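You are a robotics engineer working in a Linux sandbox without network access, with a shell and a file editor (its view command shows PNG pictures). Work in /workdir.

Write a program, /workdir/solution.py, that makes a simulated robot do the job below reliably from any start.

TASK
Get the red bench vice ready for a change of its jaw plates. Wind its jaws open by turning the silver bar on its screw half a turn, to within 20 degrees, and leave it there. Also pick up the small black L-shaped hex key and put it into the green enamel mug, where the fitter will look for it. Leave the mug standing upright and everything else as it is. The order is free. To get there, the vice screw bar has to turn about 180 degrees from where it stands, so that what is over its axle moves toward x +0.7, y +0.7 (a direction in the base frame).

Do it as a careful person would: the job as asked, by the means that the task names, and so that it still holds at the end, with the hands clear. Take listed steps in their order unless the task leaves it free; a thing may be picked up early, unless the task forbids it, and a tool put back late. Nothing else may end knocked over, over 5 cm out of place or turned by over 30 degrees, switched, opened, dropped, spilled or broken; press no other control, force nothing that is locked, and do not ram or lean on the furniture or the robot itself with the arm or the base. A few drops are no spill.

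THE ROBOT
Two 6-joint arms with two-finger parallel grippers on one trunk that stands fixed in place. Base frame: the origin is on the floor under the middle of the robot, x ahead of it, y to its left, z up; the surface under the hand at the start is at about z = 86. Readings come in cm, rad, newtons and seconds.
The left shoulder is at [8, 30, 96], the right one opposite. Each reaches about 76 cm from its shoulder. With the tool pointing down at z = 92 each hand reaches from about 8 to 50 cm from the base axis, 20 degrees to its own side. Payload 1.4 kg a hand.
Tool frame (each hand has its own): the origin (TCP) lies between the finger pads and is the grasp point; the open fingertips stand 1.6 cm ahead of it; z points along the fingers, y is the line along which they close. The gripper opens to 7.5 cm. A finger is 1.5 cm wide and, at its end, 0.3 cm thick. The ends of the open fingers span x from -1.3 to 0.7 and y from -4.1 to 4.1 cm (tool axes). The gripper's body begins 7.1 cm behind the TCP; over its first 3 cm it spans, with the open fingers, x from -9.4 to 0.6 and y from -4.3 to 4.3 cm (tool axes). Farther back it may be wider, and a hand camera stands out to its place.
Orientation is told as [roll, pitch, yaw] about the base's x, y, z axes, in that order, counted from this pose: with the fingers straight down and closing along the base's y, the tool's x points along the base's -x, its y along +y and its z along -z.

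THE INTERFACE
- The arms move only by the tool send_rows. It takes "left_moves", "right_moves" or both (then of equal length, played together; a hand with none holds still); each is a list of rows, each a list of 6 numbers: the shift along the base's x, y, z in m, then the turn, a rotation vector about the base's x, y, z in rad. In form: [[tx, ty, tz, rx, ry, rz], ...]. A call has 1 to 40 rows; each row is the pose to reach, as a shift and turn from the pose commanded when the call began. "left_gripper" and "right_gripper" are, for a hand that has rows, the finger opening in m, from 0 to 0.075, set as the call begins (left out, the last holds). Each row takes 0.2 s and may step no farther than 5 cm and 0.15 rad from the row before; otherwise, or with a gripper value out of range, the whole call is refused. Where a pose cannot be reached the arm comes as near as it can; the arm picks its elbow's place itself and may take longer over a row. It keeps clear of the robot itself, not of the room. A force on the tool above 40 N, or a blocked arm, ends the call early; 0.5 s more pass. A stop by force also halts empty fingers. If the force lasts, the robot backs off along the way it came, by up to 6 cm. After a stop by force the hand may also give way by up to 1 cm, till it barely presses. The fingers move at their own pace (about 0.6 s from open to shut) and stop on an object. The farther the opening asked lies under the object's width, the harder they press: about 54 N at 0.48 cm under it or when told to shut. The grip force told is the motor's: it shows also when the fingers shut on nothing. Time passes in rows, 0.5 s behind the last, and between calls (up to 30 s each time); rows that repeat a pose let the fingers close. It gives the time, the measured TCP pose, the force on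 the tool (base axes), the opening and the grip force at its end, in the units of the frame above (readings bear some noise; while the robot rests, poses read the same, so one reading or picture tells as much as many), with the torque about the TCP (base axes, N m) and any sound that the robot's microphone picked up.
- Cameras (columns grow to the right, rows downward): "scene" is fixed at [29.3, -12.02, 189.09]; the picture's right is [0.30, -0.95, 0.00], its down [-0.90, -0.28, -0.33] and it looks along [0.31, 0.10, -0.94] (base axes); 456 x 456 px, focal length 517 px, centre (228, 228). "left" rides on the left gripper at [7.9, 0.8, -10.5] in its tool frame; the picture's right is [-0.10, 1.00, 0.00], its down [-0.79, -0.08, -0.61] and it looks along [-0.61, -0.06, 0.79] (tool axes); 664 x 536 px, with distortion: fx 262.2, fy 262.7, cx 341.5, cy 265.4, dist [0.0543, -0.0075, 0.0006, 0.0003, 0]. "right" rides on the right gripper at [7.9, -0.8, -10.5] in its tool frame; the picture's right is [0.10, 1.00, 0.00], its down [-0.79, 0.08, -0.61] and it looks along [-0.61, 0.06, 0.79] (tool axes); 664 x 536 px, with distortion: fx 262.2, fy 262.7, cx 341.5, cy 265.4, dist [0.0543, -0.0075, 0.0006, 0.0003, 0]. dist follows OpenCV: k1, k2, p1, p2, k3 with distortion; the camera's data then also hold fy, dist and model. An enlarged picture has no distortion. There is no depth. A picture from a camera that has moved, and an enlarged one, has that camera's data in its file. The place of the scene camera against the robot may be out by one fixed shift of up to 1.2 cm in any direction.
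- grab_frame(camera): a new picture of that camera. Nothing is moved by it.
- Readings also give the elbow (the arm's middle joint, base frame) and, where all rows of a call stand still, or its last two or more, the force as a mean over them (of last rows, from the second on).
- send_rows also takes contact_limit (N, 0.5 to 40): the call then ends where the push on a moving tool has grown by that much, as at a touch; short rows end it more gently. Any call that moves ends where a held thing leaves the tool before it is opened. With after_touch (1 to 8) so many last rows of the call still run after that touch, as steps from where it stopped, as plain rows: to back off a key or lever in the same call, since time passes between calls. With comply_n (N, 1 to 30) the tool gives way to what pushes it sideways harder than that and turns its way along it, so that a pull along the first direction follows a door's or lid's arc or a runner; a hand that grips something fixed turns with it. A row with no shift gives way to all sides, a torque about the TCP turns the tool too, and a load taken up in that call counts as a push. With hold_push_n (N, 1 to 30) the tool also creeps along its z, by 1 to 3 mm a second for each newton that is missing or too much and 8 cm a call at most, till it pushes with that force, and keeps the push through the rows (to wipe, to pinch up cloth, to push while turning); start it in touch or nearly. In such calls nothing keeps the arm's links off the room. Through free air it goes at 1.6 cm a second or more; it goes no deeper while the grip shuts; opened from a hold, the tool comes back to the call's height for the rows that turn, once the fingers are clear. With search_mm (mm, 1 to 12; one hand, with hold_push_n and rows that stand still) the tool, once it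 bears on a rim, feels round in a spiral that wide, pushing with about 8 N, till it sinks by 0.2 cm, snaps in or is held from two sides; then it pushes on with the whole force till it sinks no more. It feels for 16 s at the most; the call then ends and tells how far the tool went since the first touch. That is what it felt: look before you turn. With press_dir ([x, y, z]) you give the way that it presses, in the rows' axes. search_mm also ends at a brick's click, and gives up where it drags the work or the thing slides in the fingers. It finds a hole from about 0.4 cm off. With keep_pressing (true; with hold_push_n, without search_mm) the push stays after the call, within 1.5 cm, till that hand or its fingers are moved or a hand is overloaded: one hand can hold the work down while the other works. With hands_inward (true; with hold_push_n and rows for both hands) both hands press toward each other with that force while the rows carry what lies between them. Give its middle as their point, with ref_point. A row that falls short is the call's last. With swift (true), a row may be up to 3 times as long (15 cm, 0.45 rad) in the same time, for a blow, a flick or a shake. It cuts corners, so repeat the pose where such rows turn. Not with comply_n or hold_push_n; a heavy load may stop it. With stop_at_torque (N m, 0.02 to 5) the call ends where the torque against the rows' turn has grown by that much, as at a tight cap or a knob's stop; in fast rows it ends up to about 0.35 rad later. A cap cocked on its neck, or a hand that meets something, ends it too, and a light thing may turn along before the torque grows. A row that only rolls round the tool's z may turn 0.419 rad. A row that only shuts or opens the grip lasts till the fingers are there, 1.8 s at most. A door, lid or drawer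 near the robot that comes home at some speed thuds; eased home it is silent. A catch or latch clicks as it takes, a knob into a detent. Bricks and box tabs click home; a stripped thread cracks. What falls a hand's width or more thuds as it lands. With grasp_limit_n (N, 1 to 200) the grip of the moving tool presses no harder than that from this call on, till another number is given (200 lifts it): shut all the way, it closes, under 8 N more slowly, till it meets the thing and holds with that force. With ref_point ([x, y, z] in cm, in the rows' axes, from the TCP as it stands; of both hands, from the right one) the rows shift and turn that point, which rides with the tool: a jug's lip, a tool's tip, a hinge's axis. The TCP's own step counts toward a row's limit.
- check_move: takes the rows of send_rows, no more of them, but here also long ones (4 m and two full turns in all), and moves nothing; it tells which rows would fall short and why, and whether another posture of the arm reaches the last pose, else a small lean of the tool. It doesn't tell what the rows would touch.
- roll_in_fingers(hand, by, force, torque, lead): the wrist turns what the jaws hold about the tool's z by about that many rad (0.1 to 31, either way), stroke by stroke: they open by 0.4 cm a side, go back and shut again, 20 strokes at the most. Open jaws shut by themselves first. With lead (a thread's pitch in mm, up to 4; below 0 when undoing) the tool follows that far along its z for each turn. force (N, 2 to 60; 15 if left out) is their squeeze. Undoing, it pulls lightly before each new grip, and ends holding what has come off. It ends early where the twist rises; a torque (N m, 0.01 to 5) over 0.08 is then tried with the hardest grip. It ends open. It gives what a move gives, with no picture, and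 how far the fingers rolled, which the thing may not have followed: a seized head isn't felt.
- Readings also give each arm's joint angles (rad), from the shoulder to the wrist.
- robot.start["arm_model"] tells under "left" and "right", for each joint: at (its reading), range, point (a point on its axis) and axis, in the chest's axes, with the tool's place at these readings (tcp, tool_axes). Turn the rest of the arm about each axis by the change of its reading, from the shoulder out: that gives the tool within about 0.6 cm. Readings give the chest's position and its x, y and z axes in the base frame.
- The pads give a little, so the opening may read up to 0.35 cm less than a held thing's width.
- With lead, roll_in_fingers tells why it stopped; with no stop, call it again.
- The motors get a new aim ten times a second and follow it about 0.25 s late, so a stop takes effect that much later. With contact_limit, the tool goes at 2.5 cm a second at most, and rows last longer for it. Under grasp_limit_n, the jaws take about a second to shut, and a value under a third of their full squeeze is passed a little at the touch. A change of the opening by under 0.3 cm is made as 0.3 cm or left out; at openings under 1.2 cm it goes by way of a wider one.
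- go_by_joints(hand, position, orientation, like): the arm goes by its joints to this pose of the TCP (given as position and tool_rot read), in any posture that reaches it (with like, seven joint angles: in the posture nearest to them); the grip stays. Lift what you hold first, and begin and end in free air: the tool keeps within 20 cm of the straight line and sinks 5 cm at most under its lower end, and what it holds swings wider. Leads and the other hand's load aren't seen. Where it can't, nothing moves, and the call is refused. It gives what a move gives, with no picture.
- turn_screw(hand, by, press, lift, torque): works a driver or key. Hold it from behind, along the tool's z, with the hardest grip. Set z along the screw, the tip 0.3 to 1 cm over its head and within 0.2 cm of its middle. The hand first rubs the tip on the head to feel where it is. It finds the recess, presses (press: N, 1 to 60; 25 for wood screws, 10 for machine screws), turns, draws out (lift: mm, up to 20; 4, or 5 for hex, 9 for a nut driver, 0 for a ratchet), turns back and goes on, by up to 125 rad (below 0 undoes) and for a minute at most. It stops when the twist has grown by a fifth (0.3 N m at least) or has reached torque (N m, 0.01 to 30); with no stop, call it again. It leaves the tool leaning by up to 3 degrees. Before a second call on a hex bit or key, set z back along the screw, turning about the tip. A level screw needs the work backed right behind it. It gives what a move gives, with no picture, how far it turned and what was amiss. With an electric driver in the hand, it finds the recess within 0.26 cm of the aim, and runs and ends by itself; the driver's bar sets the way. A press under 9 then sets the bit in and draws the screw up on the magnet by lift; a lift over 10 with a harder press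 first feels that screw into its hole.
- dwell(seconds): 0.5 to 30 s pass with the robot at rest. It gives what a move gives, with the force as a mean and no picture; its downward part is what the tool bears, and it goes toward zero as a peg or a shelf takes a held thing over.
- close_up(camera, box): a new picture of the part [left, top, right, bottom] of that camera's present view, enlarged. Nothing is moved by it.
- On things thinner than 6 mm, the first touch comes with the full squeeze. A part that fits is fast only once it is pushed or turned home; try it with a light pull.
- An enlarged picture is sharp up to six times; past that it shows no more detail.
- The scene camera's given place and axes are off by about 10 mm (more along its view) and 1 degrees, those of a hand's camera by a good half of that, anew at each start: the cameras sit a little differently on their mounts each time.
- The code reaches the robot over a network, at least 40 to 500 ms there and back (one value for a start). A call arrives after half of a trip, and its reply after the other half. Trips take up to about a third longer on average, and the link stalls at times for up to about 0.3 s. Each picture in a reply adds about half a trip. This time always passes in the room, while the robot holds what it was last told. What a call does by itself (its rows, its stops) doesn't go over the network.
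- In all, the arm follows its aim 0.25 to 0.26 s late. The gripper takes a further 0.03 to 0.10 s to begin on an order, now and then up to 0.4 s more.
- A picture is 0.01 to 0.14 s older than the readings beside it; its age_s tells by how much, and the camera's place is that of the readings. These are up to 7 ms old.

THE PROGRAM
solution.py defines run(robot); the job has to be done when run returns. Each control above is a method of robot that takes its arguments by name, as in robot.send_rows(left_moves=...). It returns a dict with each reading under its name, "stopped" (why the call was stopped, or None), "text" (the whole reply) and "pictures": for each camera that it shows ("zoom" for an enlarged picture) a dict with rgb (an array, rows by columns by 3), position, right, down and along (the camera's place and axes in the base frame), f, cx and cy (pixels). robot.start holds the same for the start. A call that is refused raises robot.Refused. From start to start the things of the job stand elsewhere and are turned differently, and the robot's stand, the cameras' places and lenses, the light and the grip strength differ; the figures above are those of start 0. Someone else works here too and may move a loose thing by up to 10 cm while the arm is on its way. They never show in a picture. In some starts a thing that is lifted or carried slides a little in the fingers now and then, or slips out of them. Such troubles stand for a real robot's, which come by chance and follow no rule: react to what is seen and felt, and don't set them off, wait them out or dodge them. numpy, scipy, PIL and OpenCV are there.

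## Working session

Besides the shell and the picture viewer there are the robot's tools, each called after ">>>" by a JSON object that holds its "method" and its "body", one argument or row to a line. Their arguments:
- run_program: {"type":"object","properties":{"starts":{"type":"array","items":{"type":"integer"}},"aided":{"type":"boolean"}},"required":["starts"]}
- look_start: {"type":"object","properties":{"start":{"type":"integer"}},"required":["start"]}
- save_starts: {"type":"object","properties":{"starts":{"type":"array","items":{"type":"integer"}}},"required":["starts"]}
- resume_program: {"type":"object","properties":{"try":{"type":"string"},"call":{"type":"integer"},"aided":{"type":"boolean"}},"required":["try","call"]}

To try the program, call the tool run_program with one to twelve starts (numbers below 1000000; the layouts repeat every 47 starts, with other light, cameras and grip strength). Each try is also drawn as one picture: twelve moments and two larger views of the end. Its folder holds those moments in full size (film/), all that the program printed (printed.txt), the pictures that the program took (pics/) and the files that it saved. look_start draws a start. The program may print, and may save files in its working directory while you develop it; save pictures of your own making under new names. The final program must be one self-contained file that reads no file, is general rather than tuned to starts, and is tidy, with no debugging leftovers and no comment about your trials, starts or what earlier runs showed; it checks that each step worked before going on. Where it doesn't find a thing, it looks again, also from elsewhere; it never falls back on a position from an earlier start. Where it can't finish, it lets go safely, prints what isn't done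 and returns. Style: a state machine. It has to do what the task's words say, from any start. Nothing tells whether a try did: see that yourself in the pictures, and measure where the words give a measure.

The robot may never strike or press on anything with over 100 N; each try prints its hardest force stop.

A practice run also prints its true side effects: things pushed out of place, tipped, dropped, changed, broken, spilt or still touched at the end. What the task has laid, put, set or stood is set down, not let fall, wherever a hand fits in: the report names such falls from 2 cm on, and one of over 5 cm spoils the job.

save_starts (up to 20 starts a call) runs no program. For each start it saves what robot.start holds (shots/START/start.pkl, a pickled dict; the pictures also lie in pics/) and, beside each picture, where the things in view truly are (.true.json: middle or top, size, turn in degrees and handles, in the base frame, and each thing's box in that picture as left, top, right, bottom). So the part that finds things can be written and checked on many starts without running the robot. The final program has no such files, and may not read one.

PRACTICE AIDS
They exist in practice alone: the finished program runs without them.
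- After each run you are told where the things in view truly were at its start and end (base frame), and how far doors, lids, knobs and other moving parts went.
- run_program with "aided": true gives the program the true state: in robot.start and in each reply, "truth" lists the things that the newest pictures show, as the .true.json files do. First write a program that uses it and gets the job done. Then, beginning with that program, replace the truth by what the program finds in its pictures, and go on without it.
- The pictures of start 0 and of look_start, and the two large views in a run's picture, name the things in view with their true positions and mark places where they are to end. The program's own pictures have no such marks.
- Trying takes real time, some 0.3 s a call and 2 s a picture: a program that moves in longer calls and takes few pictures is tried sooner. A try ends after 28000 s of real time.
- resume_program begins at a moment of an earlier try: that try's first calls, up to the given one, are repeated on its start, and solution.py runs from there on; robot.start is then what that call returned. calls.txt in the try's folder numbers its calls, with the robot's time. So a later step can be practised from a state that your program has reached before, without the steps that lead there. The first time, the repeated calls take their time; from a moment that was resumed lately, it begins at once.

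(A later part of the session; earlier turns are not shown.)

View /workdir/dev/t.png

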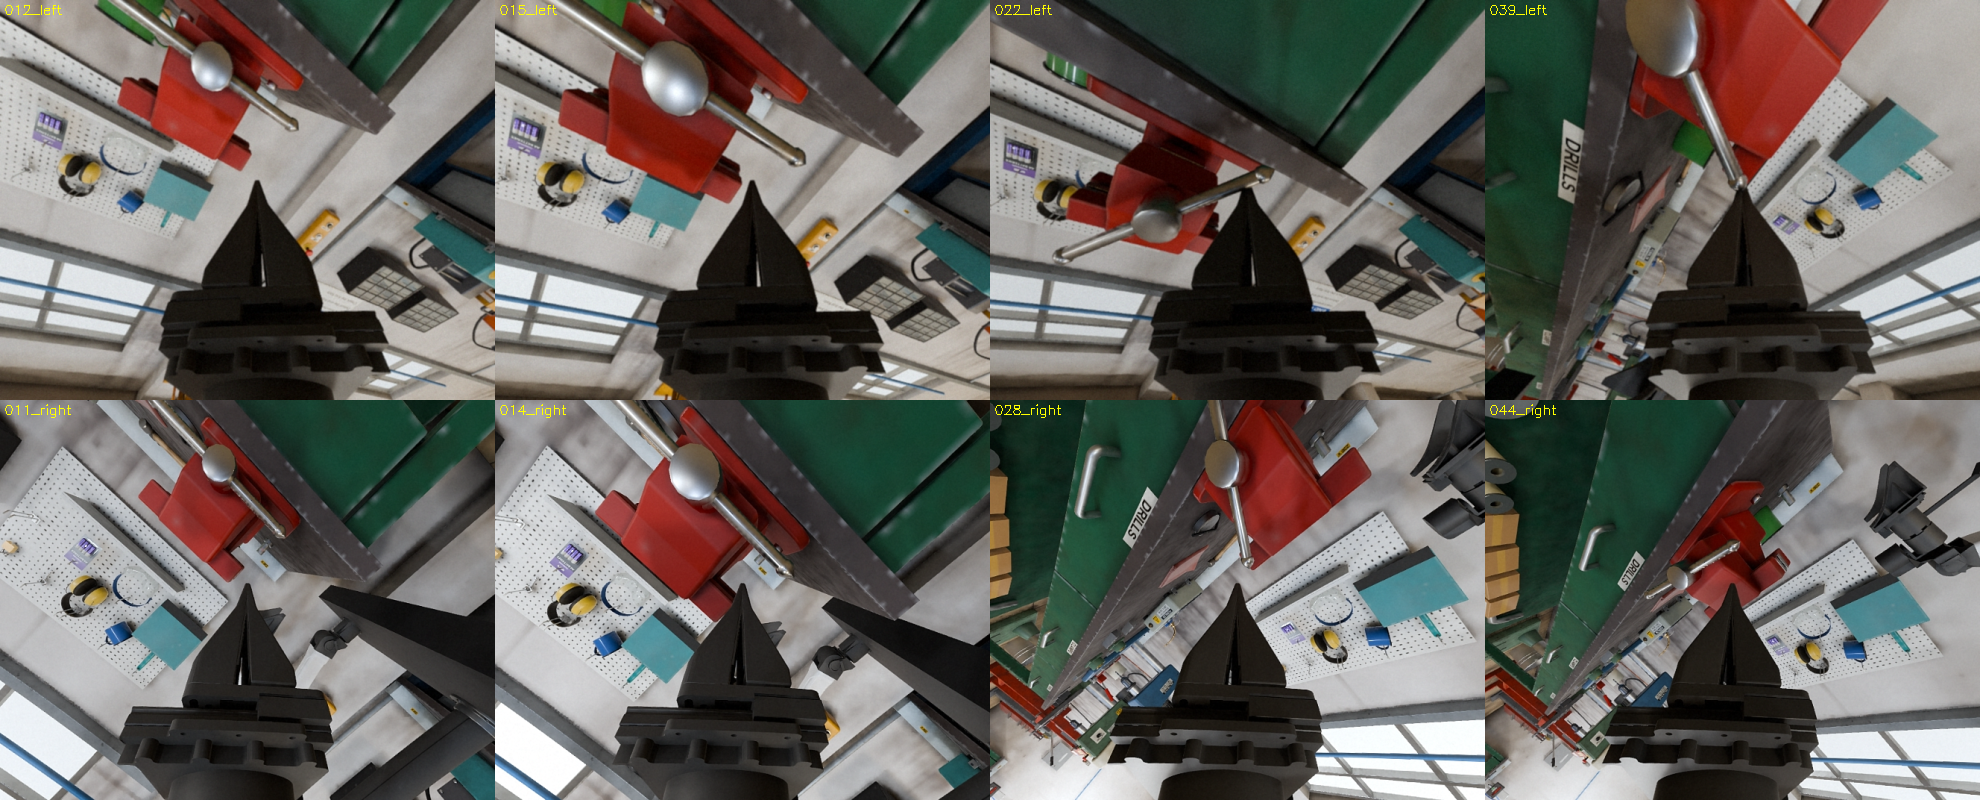

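```bash
cd /workdir && ls -la . src dev runs | head -100 && cat src/a_head.py src/b_kin.py
```

```text
.:
total 52
drwxr-xr-x  8 agent agent  4096 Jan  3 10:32 .
drwxr-xr-x 22 root  root   4096 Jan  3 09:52 ..
drwxr-xr-x  2 agent agent  4096 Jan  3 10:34 dev
drwxr-xr-x  2 agent agent  4096 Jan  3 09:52 pics
drwxr-xr-x 11 agent agent  4096 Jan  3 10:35 runs
drwxr-xr-x 62 agent agent  4096 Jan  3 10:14 shots
-rw-r--r--  1 agent agent 19114 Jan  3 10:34 solution.py
drwxr-xr-x  2 agent agent  4096 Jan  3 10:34 src
drwxr-xr-x  3 agent agent  4096 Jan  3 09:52 start0

dev:
total 17500
drwxr-xr-x 2 agent agent    4096 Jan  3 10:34 .
drwxr-xr-x 8 agent agent    4096 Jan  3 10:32 ..
-rw-r--r-- 1 agent agent    1268 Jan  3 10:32 aid.py
-rw-r--r-- 1 agent agent    1777 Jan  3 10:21 ex1.py
-rw-r--r-- 1 agent agent    1227 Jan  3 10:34 ex2.py
-rw-r--r-- 1 agent agent     675 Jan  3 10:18 k0.py
-rw-r--r-- 1 agent agent     329 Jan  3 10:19 k1.py
-rw-r--r-- 1 agent agent    1773 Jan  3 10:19 kin.py
-rw-r--r-- 1 agent agent     326 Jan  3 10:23 lay.py
-rw-r--r-- 1 agent agent 3734288 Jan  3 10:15 m0.png
-rw-r--r-- 1 agent agent 3910721 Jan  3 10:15 m1.png
-rw-r--r-- 1 agent agent 3863091 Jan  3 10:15 m2.png
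-rw-r--r-- 1 agent agent 3767486 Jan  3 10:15 m3.png
-rw-r--r-- 1 agent agent     628 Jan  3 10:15 mont.py
-rw-r--r-- 1 agent agent     930 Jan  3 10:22 ov.py
-rw-r--r-- 1 agent agent     935 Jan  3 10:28 ov2.py
-rw-r--r-- 1 agent agent    3734 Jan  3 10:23 search1.py
-rw-r--r-- 1 agent agent    4334 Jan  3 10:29 search2.py
-rw-r--r-- 1 agent agent 2564721 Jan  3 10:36 t.png
-rw-r--r-- 1 agent agent     778 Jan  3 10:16 tile.py
-rw-r--r-- 1 agent agent    1122 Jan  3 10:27 tri.py

runs:
total 44
drwxr-xr-x 11 agent agent 4096 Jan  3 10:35 .
drwxr-xr-x  8 agent agent 4096 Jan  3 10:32 ..
drwxr-xr-x  3 agent agent 4096 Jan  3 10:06 002_start1
drwxr-xr-x  4 agent agent 4096 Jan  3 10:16 005_start12
drwxr-xr-x  4 agent agent 4096 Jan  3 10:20 006_start44
drwxr-xr-x  4 agent agent 4096 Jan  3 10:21 007_start44
drwxr-xr-x  4 agent agent 4096 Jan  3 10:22 008_start44
drwxr-xr-x  4 agent agent 4096 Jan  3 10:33 009_start0
drwxr-xr-x  4 agent agent 4096 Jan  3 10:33 009_start44
drwxr-xr-x  4 agent agent 4096 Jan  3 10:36 010_start0
drwxr-xr-x  4 agent agent 4096 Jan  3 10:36 010_start44

src:
total 32
drwxr-xr-x 2 agent agent 4096 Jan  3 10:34 .
drwxr-xr-x 8 agent agent 4096 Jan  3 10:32 ..
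-rw-r--r-- 1 agent agent 2085 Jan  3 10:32 a_head.py
-rw-r--r-- 1 agent agent 7016 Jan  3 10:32 b_kin.py
-rw-r--r-- 1 agent agent 4880 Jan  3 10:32 c_world.py
-rw-r--r-- 1 agent agent 2638 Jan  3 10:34 d_barplan.py
"""Winds the bench vice open by half a turn and puts the hex key into the enamel mug.

Lengths are in cm and angles in rad, in the robot's base frame unless a name says otherwise.
"""
from dataclasses import dataclass, field, replace

import cv2
import numpy as np
from scipy import ndimage
from scipy.spatial.transform import Rotation

rad = np.radians
UP = np.array([0.0, 0.0, 1.0])
HANDS = ("left", "right")


class Trouble(Exception):
    """A step did not work out."""


def unit(v):
    return v / np.linalg.norm(v, axis=-1, keepdims=True)


def turn(axis, angle):
    """Rotation matrices about the x (0), y (1) or z (2) axis."""
    angle = np.asarray(angle, float)
    i, j = (axis + 1) % 3, (axis + 2) % 3
    R = np.zeros(angle.shape + (3, 3))
    R[..., axis, axis] = 1
    R[..., i, i] = R[..., j, j] = np.cos(angle)
    R[..., j, i] = np.sin(angle)
    R[..., i, j] = -np.sin(angle)
    return R


def spin(vector):
    return Rotation.from_rotvec(vector).as_matrix()


def spin_of(R):
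    return Rotation.from_matrix(R).as_rotvec()


def wrap(angle, period=2 * np.pi):
    return (angle + period / 2) % period - period / 2


def grid(*axes):
    """All combinations of the given values, as one flat array for each axis."""
    return [a.ravel() for a in np.meshgrid(*axes, indexing="ij")]


@dataclass
class Pose:
    """A place and an orientation, or a stack of them."""
    p: np.ndarray
    R: np.ndarray

    def __matmul__(self, other):
        return Pose(self.p + (self.R @ other.p[..., None])[..., 0], self.R @ other.R)

    def __getitem__(self, index):
        return Pose(self.p[index], self.R[index])

    def inverse(self):
        R = np.swapaxes(self.R, -1, -2)
        return Pose(-(R @ self.p[..., None])[..., 0], R)

    def apply(self, points):
        return self.p[..., None, :] + points @ np.swapaxes(self.R, -1, -2)

    def local(self, points):
        return (points - self.p) @ self.R

    def shifted(self, by):
        return Pose(self.p + by, self.R)

    @property
    def yaw(self):
        return np.arctan2(self.R[1, 0], self.R[0, 0])


# ------------------------------------------------------------------ the arms

ARM_AXIS = {"left": np.array([6.0, 30.0, 96.0]), "right": np.array([6.0, -30.0, 96.0])}
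SHOULDER, UPPER_ARM, FOREARM, WRIST = 2.0, 26.4, (-6.0, 24.5), 7.4
WRIST_TO_TCP = np.array([4.4, 0.0, 16.62])
JOINT_LOW = np.array([-2.58, -1.536, 0.035, -1.536, -1.536, -2.059])
JOINT_HIGH = np.array([2.58, 2.059, 3.054, 1.536, 1.536, 2.059])
PARKED = np.array([0.0, -0.2, 1.92, 1.36, 0.0, 0.0])
TIP_Z, TIP_HALF, TIP_THICK, FINGER_SLANT = 1.6, 0.6, 0.3, 0.87


def forward(hand, q):
    """The tool's pose and the shoulder, elbow and two wrist joints for the angles q."""
    R0 = turn(2, q[..., 0])
    R1 = R0 @ turn(1, q[..., 1])
    R2 = R1 @ turn(1, q[..., 2])
    R3 = R2 @ turn(1, q[..., 3])
    R = R3 @ turn(0, q[..., 4]) @ turn(2, q[..., 5])
    shoulder = ARM_AXIS[hand] + SHOULDER * R0[..., 0]
    elbow = shoulder + UPPER_ARM * R1[..., 2]
    pitch = elbow + FOREARM[0] * R2[..., 0] + FOREARM[1] * R2[..., 2]
    wrist = pitch + WRIST * R3[..., 2]
    return Pose(wrist + R @ WRIST_TO_TCP, R), (shoulder, elbow, pitch, wrist)


def inverse(hand, tool):
    """Joint angles for the tool's pose, and how far they stay from the limits (below 0: out of reach)."""
    wrist = tool.p - tool.R @ WRIST_TO_TCP - ARM_AXIS[hand]
    base = np.arctan2(wrist[..., 1], wrist[..., 0])
    M = turn(2, -base) @ tool.R
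    pitch = np.arctan2(M[..., 0, 2], M[..., 2, 2]) % (2 * np.pi)
    out = np.hypot(wrist[..., 0], wrist[..., 1]) - SHOULDER - WRIST * np.sin(pitch)
    up = wrist[..., 2] - WRIST * np.cos(pitch)
    fore, span = np.hypot(*FOREARM), np.hypot(out, up)
    bend = np.arccos(np.clip((span ** 2 - UPPER_ARM ** 2 - fore ** 2) / (2 * UPPER_ARM * fore), -1, 1))
    shoulder = np.arctan2(out, up) - np.arctan2(fore * np.sin(bend), UPPER_ARM + fore * np.cos(bend))
    elbow = bend - np.arctan2(*FOREARM)
    q = np.stack([base, shoulder, elbow, pitch - shoulder - elbow, -np.arcsin(np.clip(M[..., 1, 2], -1, 1)),
                  np.arctan2(M[..., 1, 0], M[..., 1, 1])], -1)
    slack = np.minimum(q - JOINT_LOW, JOINT_HIGH - q).min(-1)
    return q, np.minimum(slack, (UPPER_ARM + fore - span) / 8)


def finger_balls(opening):
    """Balls (x, y, z, radius) in the tool frame that fill the ends of the fingers."""
    profile = [(0.45, 1.45, 0.15), (-0.5, 1.45, 0.15), (0.45, 0.7, 0.2), (-1.1, 0.7, 0.2),
               (0.35, -0.3, 0.3), (-1.9, -0.3, 0.3), (0.25, -1.4, 0.4), (-2.7, -1.4, 0.4),
               (0.1, -2.8, 0.6), (-3.8, -2.8, 0.6)]
    return np.array([(x, side * (opening / 2 + r), z, r) for side in (-1, 1) for x, z, r in profile])


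def hand_balls(hand, opening):
    """Balls that fill the rest of the hand, with its camera."""
    balls = [(x, side * (opening / 2 + 1.1), -5.9, 1.2) for side in (-1, 1) for x in (-0.4, -4.4, -8.8)]
    balls += [(x, side * 2.9, -8.6, 1.7) for side in (-1, 1) for x in (-0.9, -4.4, -7.9)]
    balls += [(-4.4, 0, -12, 3.4), (-4.4, 0, -16.6, 4.2), (2.5, 0, -13, 0.9), (5.5, 0, -13, 0.9)]
    return np.array(balls + [(9.2, 0.9 if hand == "left" else -0.9, -12.3, 1.8)])


def arm_balls(hand, q, opening, fingers=True):
    """Centres and radii of balls that fill the arm at the joint angles q."""
    tool, (_, elbow, pitch, wrist) = forward(hand, q)
    balls = hand_balls(hand, opening)
    if fingers:
        balls = np.vstack([balls, finger_balls(opening)])
    links = np.stack([(pitch + wrist) / 2, pitch, 0.7 * pitch + 0.3 * elbow, 0.4 * pitch + 0.6 * elbow], -2)
    return np.concatenate([tool.apply(balls[:, :3]), links], -2), np.r_[balls[:, 3], 4.5, 4.5, 4.0, 4.0]


def split(start, goal, shift, angle):
    """Poses along the straight way to the goal, in steps of at most the given shift and angle."""
    rotation = spin_of(goal.R @ start.R.T)
    steps = int(max(np.linalg.norm(goal.p - start.p) / shift, np.linalg.norm(rotation) / angle)) + 1
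    return [Pose(start.p + (goal.p - start.p) * t, spin(rotation * t) @ start.R)
            for t in np.arange(1, steps + 1) / steps]


class Arm:
    """One arm: what it was told, what it reads, and its moves."""

    def __init__(self, robot, hand):
        self.robot, self.hand = robot, hand
        self.note(robot.start)
        self.told = self.pose

    def note(self, reply):
        R = Rotation.from_euler("xyz", reply[self.hand + "_tool_rot"]).as_matrix() @ np.diag([-1.0, 1.0, -1.0])
        self.pose = Pose(np.array(reply[self.hand + "_position"], float), R)
        self.opening = reply[self.hand + "_grip_width"]
        self.force = np.array(reply[self.hand + "_force"])
        self.reply = reply

    @property
    def q(self):
        return inverse(self.hand, self.pose)[0]

    def send(self, poses, opening=None, **options):
        """Commands the poses one after the other; False if the robot stopped on the way."""
        steps, last = [], self.told
        for pose in poses:
            steps += split(last, pose, 4.5, 0.14)
            last = pose
        if opening is not None:
            options[self.hand + "_gripper"] = opening / 100
        for first in range(0, len(steps), 40):
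            chunk = steps[first:first + 40]
            rows = [[*((s.p - self.told.p) / 100).tolist(), *spin_of(s.R @ self.told.R.T).tolist()] for s in chunk]
            reply = self.robot.send_rows(**{self.hand + "_moves": rows}, **options)
            self.note(reply)
            self.told = self.pose if reply["stopped"] else chunk[-1]
            if reply["stopped"]:
                return False
        return True

    def aim_for(self, goal):
        """The command that should bring the soft arm to the goal, given how far it trails now."""
        return Pose(goal.p + self.told.p - self.pose.p, self.told.R @ self.pose.R.T @ goal.R)

    def slide(self, goal, step=2.0, **options):
        """Moves the tool straight to the goal."""
        return self.send(split(self.told, self.aim_for(goal), step, 0.08), **options)

    def settle(self, goal, within=0.15, tries=4):
        """Corrects the command until the readings are at the goal."""
        for _ in range(tries):
            if np.linalg.norm(goal.p - self.pose.p) < within:
                break
            aim = self.aim_for(goal)
            self.send([Pose((aim.p * 0.8 + self.told.p * 0.2), aim.R)] * 2)

    def sweep(self, qs, **options):
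        """Follows a dense path of joint angles."""
        path = forward(self.hand, qs)[0]
        length = np.maximum(np.linalg.norm(np.diff(path.p, axis=0), axis=1) / 3.0,
                            np.linalg.norm(spin_of(path.R[1:] @ np.swapaxes(path.R[:-1], 1, 2)), axis=1) / 0.11)
        along = np.r_[0, np.cumsum(length + 1e-6)]
        marks = np.linspace(0, along[-1], int(along[-1]) + 2)[1:]
        rows = forward(self.hand, np.stack([np.interp(marks, along, column) for column in qs.T], -1))[0]
        return self.send([rows[i] for i in range(len(marks))], **options)

    def grip(self, opening, **options):
        self.send([self.told] * 4, opening, **options)
```

```bash
cd /workdir && cat src/c_world.py src/d_barplan.py dev/aid.py dev/ex2.py dev/lay.py
```

```text
# ------------------------------------------------------------------ the things

BENCH_Z = 86.0
# The vice's frame: origin in the middle of the bar, x along the screw into the bench, z up.
BAR_HEIGHT, BAR_HALF, BAR_RADIUS, HUB_RADIUS = 4.6, 8.3, 0.5, 1.45
BENCH_EDGE = 6.1
VICE_BOXES = [((5.0, -7.2, 3.5), (10.3, 7.2, 7.4)), ((3.4, -4.0, -4.6), (11.4, 4.0, 7.4)),
              ((2.4, -4.0, -4.6), (11.4, 4.0, 5.0)), ((1.6, -4.0, -4.6), (19.3, 4.0, 2.7)),
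              ((6.6, -8.6, -4.6), (19.3, 8.6, -2.6))]
MUG_OUTER, MUG_INNER, MUG_HEIGHT, MUG_FLOOR, MUG_HANDLE = 4.35, 4.0, 8.0, 0.4, 7.5
DISC_RADIUS, DISC_HEIGHT = 2.8, 1.4
# The key's frame: origin in its corner, the long leg along -x, the short leg along +y.
KEY_LONG, KEY_SHORT, KEY_RADIUS, KEY_BEND = 9.2, 3.35, 0.27, 0.8
ROBOT_PLATE = ((-12.0, -38.0, 0.0), (13.0, 38.0, 92.5))


def box_distance(points, low, high):
    low, high = np.array(low), np.array(high)
    d = np.abs(points - (low + high) / 2) - (high - low) / 2
    return np.linalg.norm(np.maximum(d, 0), axis=-1) + np.minimum(d.max(-1), 0)


def post_distance(points, centre, radius, top, inner=None):
    """Distance to an upright cylinder, or to a tube if its inner radius is given."""
    r = np.linalg.norm(points[..., :2] - centre[:2], axis=-1)
    side = r - radius if inner is None else np.maximum(r - radius, inner - r)
    above = points[..., 2] - top
    return np.hypot(np.maximum(side, 0), np.maximum(above, 0)) + np.minimum(np.maximum(side, above), 0)


@dataclass
class World:
    """Where the things are believed to be."""
    vice: Pose = None
    mug: np.ndarray = None                        # the middle of its foot
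    handle: float = None                          # the direction of the mug's handle
    disc: np.ndarray = None                       # the middle of the top of the disc under the key
    key: Pose = None
    clutter: list = field(default_factory=list)   # (centre, radius, top) of other things
    other_arm: tuple = None

    def distance(self, points, bar=True, supports=True):
        """Distance from the points to the nearest thing; the supports are the bench and the disc."""
        d = [box_distance(points, *ROBOT_PLATE)]
        if self.vice is None:
            d.append(points[..., 2] - BENCH_Z - BAR_HEIGHT - 7.4)
        else:
            local = self.vice.local(points)
            d += [box_distance(local, *box) for box in VICE_BOXES]
            if bar:
                d.append(np.hypot(np.maximum(np.abs(local[..., 0]) - 1.0, 0),
                                  np.maximum(np.hypot(local[..., 1], local[..., 2]) - BAR_HALF, 0)))
            if supports:
                d.append(box_distance(local, (BENCH_EDGE, -200, -90), (90, 200, -BAR_HEIGHT)))
        if self.mug is not None:
            top = self.mug[2] + MUG_HEIGHT
            d.append(post_distance(points, self.mug, MUG_OUTER, top, MUG_INNER))
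            if self.handle is None:
                d.append(post_distance(points, self.mug, MUG_HANDLE, top - 0.8, MUG_OUTER))
            else:
                d.append(post_distance(points, self.mug + turn(2, self.handle)[:, 0] * 6.0, 1.6, top - 0.8))
        if self.disc is not None and supports:
            d.append(post_distance(points, self.disc, DISC_RADIUS, self.disc[2]))
        d += [post_distance(points, *thing) for thing in self.clutter]
        if self.other_arm is not None:
            d += [np.linalg.norm(points - c, axis=-1) - r - 2 for c, r in zip(*self.other_arm)]
        return np.min(d, axis=0)

    def clearance(self, hand, q, opening, fingers=True, **which):
        centres, radii = arm_balls(hand, q, opening, fingers)
        return (self.distance(centres, **which) - radii).min(-1)


def plan_transfer(world, hand, start, goal, opening, load=None):
    """A path of joint angles between two postures, arched up at the shoulder as far as needed."""
    t = np.linspace(0, 1, 41)[:, None]
    best, best_score = None, -np.inf
    for late in (0.0, 0.2):
        blend = np.clip((t - late) / (1 - 2 * late), 0, 1)
        arch = np.minimum(np.minimum(t, 1 - t) / (late or 0.3), 1)
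        for lift in (0.0, 0.08, 0.16, 0.25, 0.35, 0.5, 0.7):
            qs = start + (goal - start) * blend
            qs[:, 1:2] = np.maximum(qs[:, 1:2] - lift * arch, JOINT_LOW[1] + 0.3)
            room = world.clearance(hand, qs, opening)
            if load is not None:
                room = np.minimum(room, world.distance(forward(hand, qs)[0].apply(load)).min(-1))
            wanted = np.minimum(3.5, np.minimum(room[0] + 15 * t[:, 0], room[-1] + 15 * (1 - t[:, 0])))
            score = min((room - wanted).min(), 0) - lift - late
            if score > best_score:
                best, best_score, tightest = qs, score, room.min() - min(room[0], room[-1], 1.0)
    if tightest < -0.3:
        raise Trouble("no free way for the %s arm" % hand)
    return best


# ------------------------------------------------------------------ planning for the bar

PUSH_RADIUS, PUSH_DEPTH, STAND_OFF = 6.4, 1.5, -5.0


def bar_direction(angle):
    """Where an arm of the bar points in the vice's frame: 0 is right as seen from the front, opening counts up."""
    angle = np.asarray(angle, float)
    return np.stack([0 * angle, -np.cos(angle), np.sin(angle)], -1)


def pushing_poses(vice, R, angles, gap=0.0, depth=PUSH_DEPTH):
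    """Tool poses in which the straight edge of the shut fingers trails an arm of the bar by the gap.

    The fingertips reach through the plane in which the bar turns by the depth.
    """
    along, ahead = bar_direction(angles) @ vice.R.T, bar_direction(np.asarray(angles) + np.pi / 2) @ vice.R.T
    normal = unit(np.cross(R[:, 2], along))
    offset = (BAR_RADIUS + 0.55 * np.abs(normal @ R[:, 1])) / np.abs((normal * ahead).sum(-1)) + gap
    edge = vice.p + PUSH_RADIUS * along - offset[..., None] * ahead
    p = edge - R @ np.array([TIP_HALF, 0, TIP_Z - depth / (R[:, 2] @ vice.R[:, 0])])
    return Pose(p, np.broadcast_to(R, p.shape + (3,)))


def plan_push(world, hands, first, last):
    """The hand and the tool's orientation that suit a push between two angles best."""
    angles = np.linspace(first, last, 7)
    lead = world.vice.R @ bar_direction((first + last) / 2 + np.sign(last - first) * np.pi / 2)
    options = []
    for yaw, pitch in zip(*grid(rad(np.arange(-40, 41, 10)), rad(np.arange(0, 41, 10)))):
        z = (turn(2, world.vice.yaw + yaw) @ turn(1, pitch))[:, 0]
        y = unit(np.cross(z, lead))
        R = np.stack([np.cross(y, z), y, z], -1)
        for hand in hands:
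            q, slack = inverse(hand, pushing_poses(world.vice, R, angles))
            q_out, slack_out = inverse(hand, pushing_poses(world.vice, R, angles[[0, -1]], 2.0, STAND_OFF))
            slack = min(slack.min(), slack_out.min())
            centres, radii = arm_balls(hand, q, 0.0, fingers=False)
            local = world.vice.local(centres)
            off_bar = np.linalg.norm(np.cross(local, bar_direction(angles)[:, None]), axis=-1) - radii - HUB_RADIUS
            room = min(off_bar.min(), world.clearance(hand, np.vstack([q, q_out]), 0.0, bar=False).min() + 1.5)
            if slack > 0.05 and room > 1.0:
                folded = max(q_out[:, 2].max() - 2.4, 0)
                cost = abs(yaw) + abs(pitch - rad(15)) + 3 * max(0.3 - slack, 0) + folded + 0.3 * max(2 - room, 0)
                options.append((cost, hand, R))
    if not options:
        raise Trouble("the bar is out of reach")
    return min(options, key=lambda option: option[0])[1:]


import pickle
LOG=[]
def truth_world(T):
    T={t['name']:t for t in T};w=World()
    b=T['vice screw bar'];w.vice=Pose(np.array(b['centre']),turn(2,np.arctan2(-b['axis'][1],-b['axis'][0])))
    if 'mug' in T:
        w.mug=np.array(T['mug']['top'])-[0,0,.4];w.handle=rad(T['mug']['yaw'])
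    if 'hardness sample' in T: w.disc=np.array(T['hardness sample']['centre'])+[0,0,.7]
    if 'hex key' in T:
        K=turn(2,rad(T['hex key']['yaw']));c=np.array(T['hex key']['centre']);c[2]=87.7
        w.key=Pose(c+K@[4.47,-1.33,0],K@turn(0,rad(-27)))
    w.clutter=[(w.vice.p+w.vice.R[:,0]*34.6,2,91)]
    return w
def snap(robot,arm,cam,box=None,tag=''):
    r=robot.grab_frame(camera=cam) if box is None else robot.close_up(camera=cam,box=[int(b) for b in box])
    pic=r['pictures'][cam if box is None else 'zoom']
    LOG.append(dict(tag=tag,cam=cam,pic=pic,truth=r.get('truth'),tool=(arm.pose.p,arm.pose.R),opening=arm.opening,hand=arm.hand))
    pickle.dump(LOG,open('log.pkl','wb'))
    return r
def tr(r,n):
    return next((t for t in r.get('truth') or [] if t['name']==n),{})
def park(robot,arms):
    for a in arms.values():
        a.send([a.told.shifted(UP*10)]);a.sweep(np.linspace(a.q,PARKED,20))
np.set_printoptions(precision=2,suppress=True,linewidth=200)
def run(robot):
    arms={h:Arm(robot,h) for h in HANDS};w=truth_world(robot.start['truth'])
    park(robot,arms)
    snap(robot,arms['left'],'scene',tag='parked')
    for first,last in((np.pi,np.pi+rad(75)),(rad(75),np.pi)):
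        hand,R=plan_push(w,HANDS,first,last);a=arms[hand]
        print(hand,R[:,2])
        out=pushing_poses(w.vice,R,first,2.0,-5);inn=pushing_poses(w.vice,R,first,2.0)
        a.sweep(plan_transfer(w,hand,a.q,inverse(hand,out)[0],0),opening=0)
        a.settle(out);print('err',a.pose.p-out.p,a.told.p-a.pose.p)
        snap(robot,a,hand,tag='out')
        a.slide(inn);a.settle(inn);print('err',a.pose.p-inn.p,a.told.p-a.pose.p)
        snap(robot,a,hand,tag='in')
        for lo,hi in zip(np.linspace(first,last,4)[:-1],np.linspace(first,last,4)[1:]):
            P=pushing_poses(w.vice,R,np.linspace(lo,hi,6))
            ok=a.send([P[i] for i in range(6)])
            r=snap(robot,a,hand,tag='push')
            print(np.degrees(hi).round(),ok,'err',w.vice.R.T@(a.pose.p-P.p[-1]),a.force,tr(r,'vice screw bar').get('now'))
        a.send([pushing_poses(w.vice,R,last,1.5),pushing_poses(w.vice,R,last,1.5,-5)])
        r=snap(robot,a,hand,tag='after');print(tr(r,'vice screw bar').get('now'))
import json,numpy as np,os
def layout(i):
    T={}
    for j in (i%47,i%47+47,i%47+94):
        if not os.path.exists(f'/workdir/shots/{j}'):continue
        for c in ['scene','left','right']:
            for t in json.load(open(f'/workdir/shots/{j}/pics/000_{c}.true.json'))['things']: T.setdefault(t['name'],t)
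    return T
```

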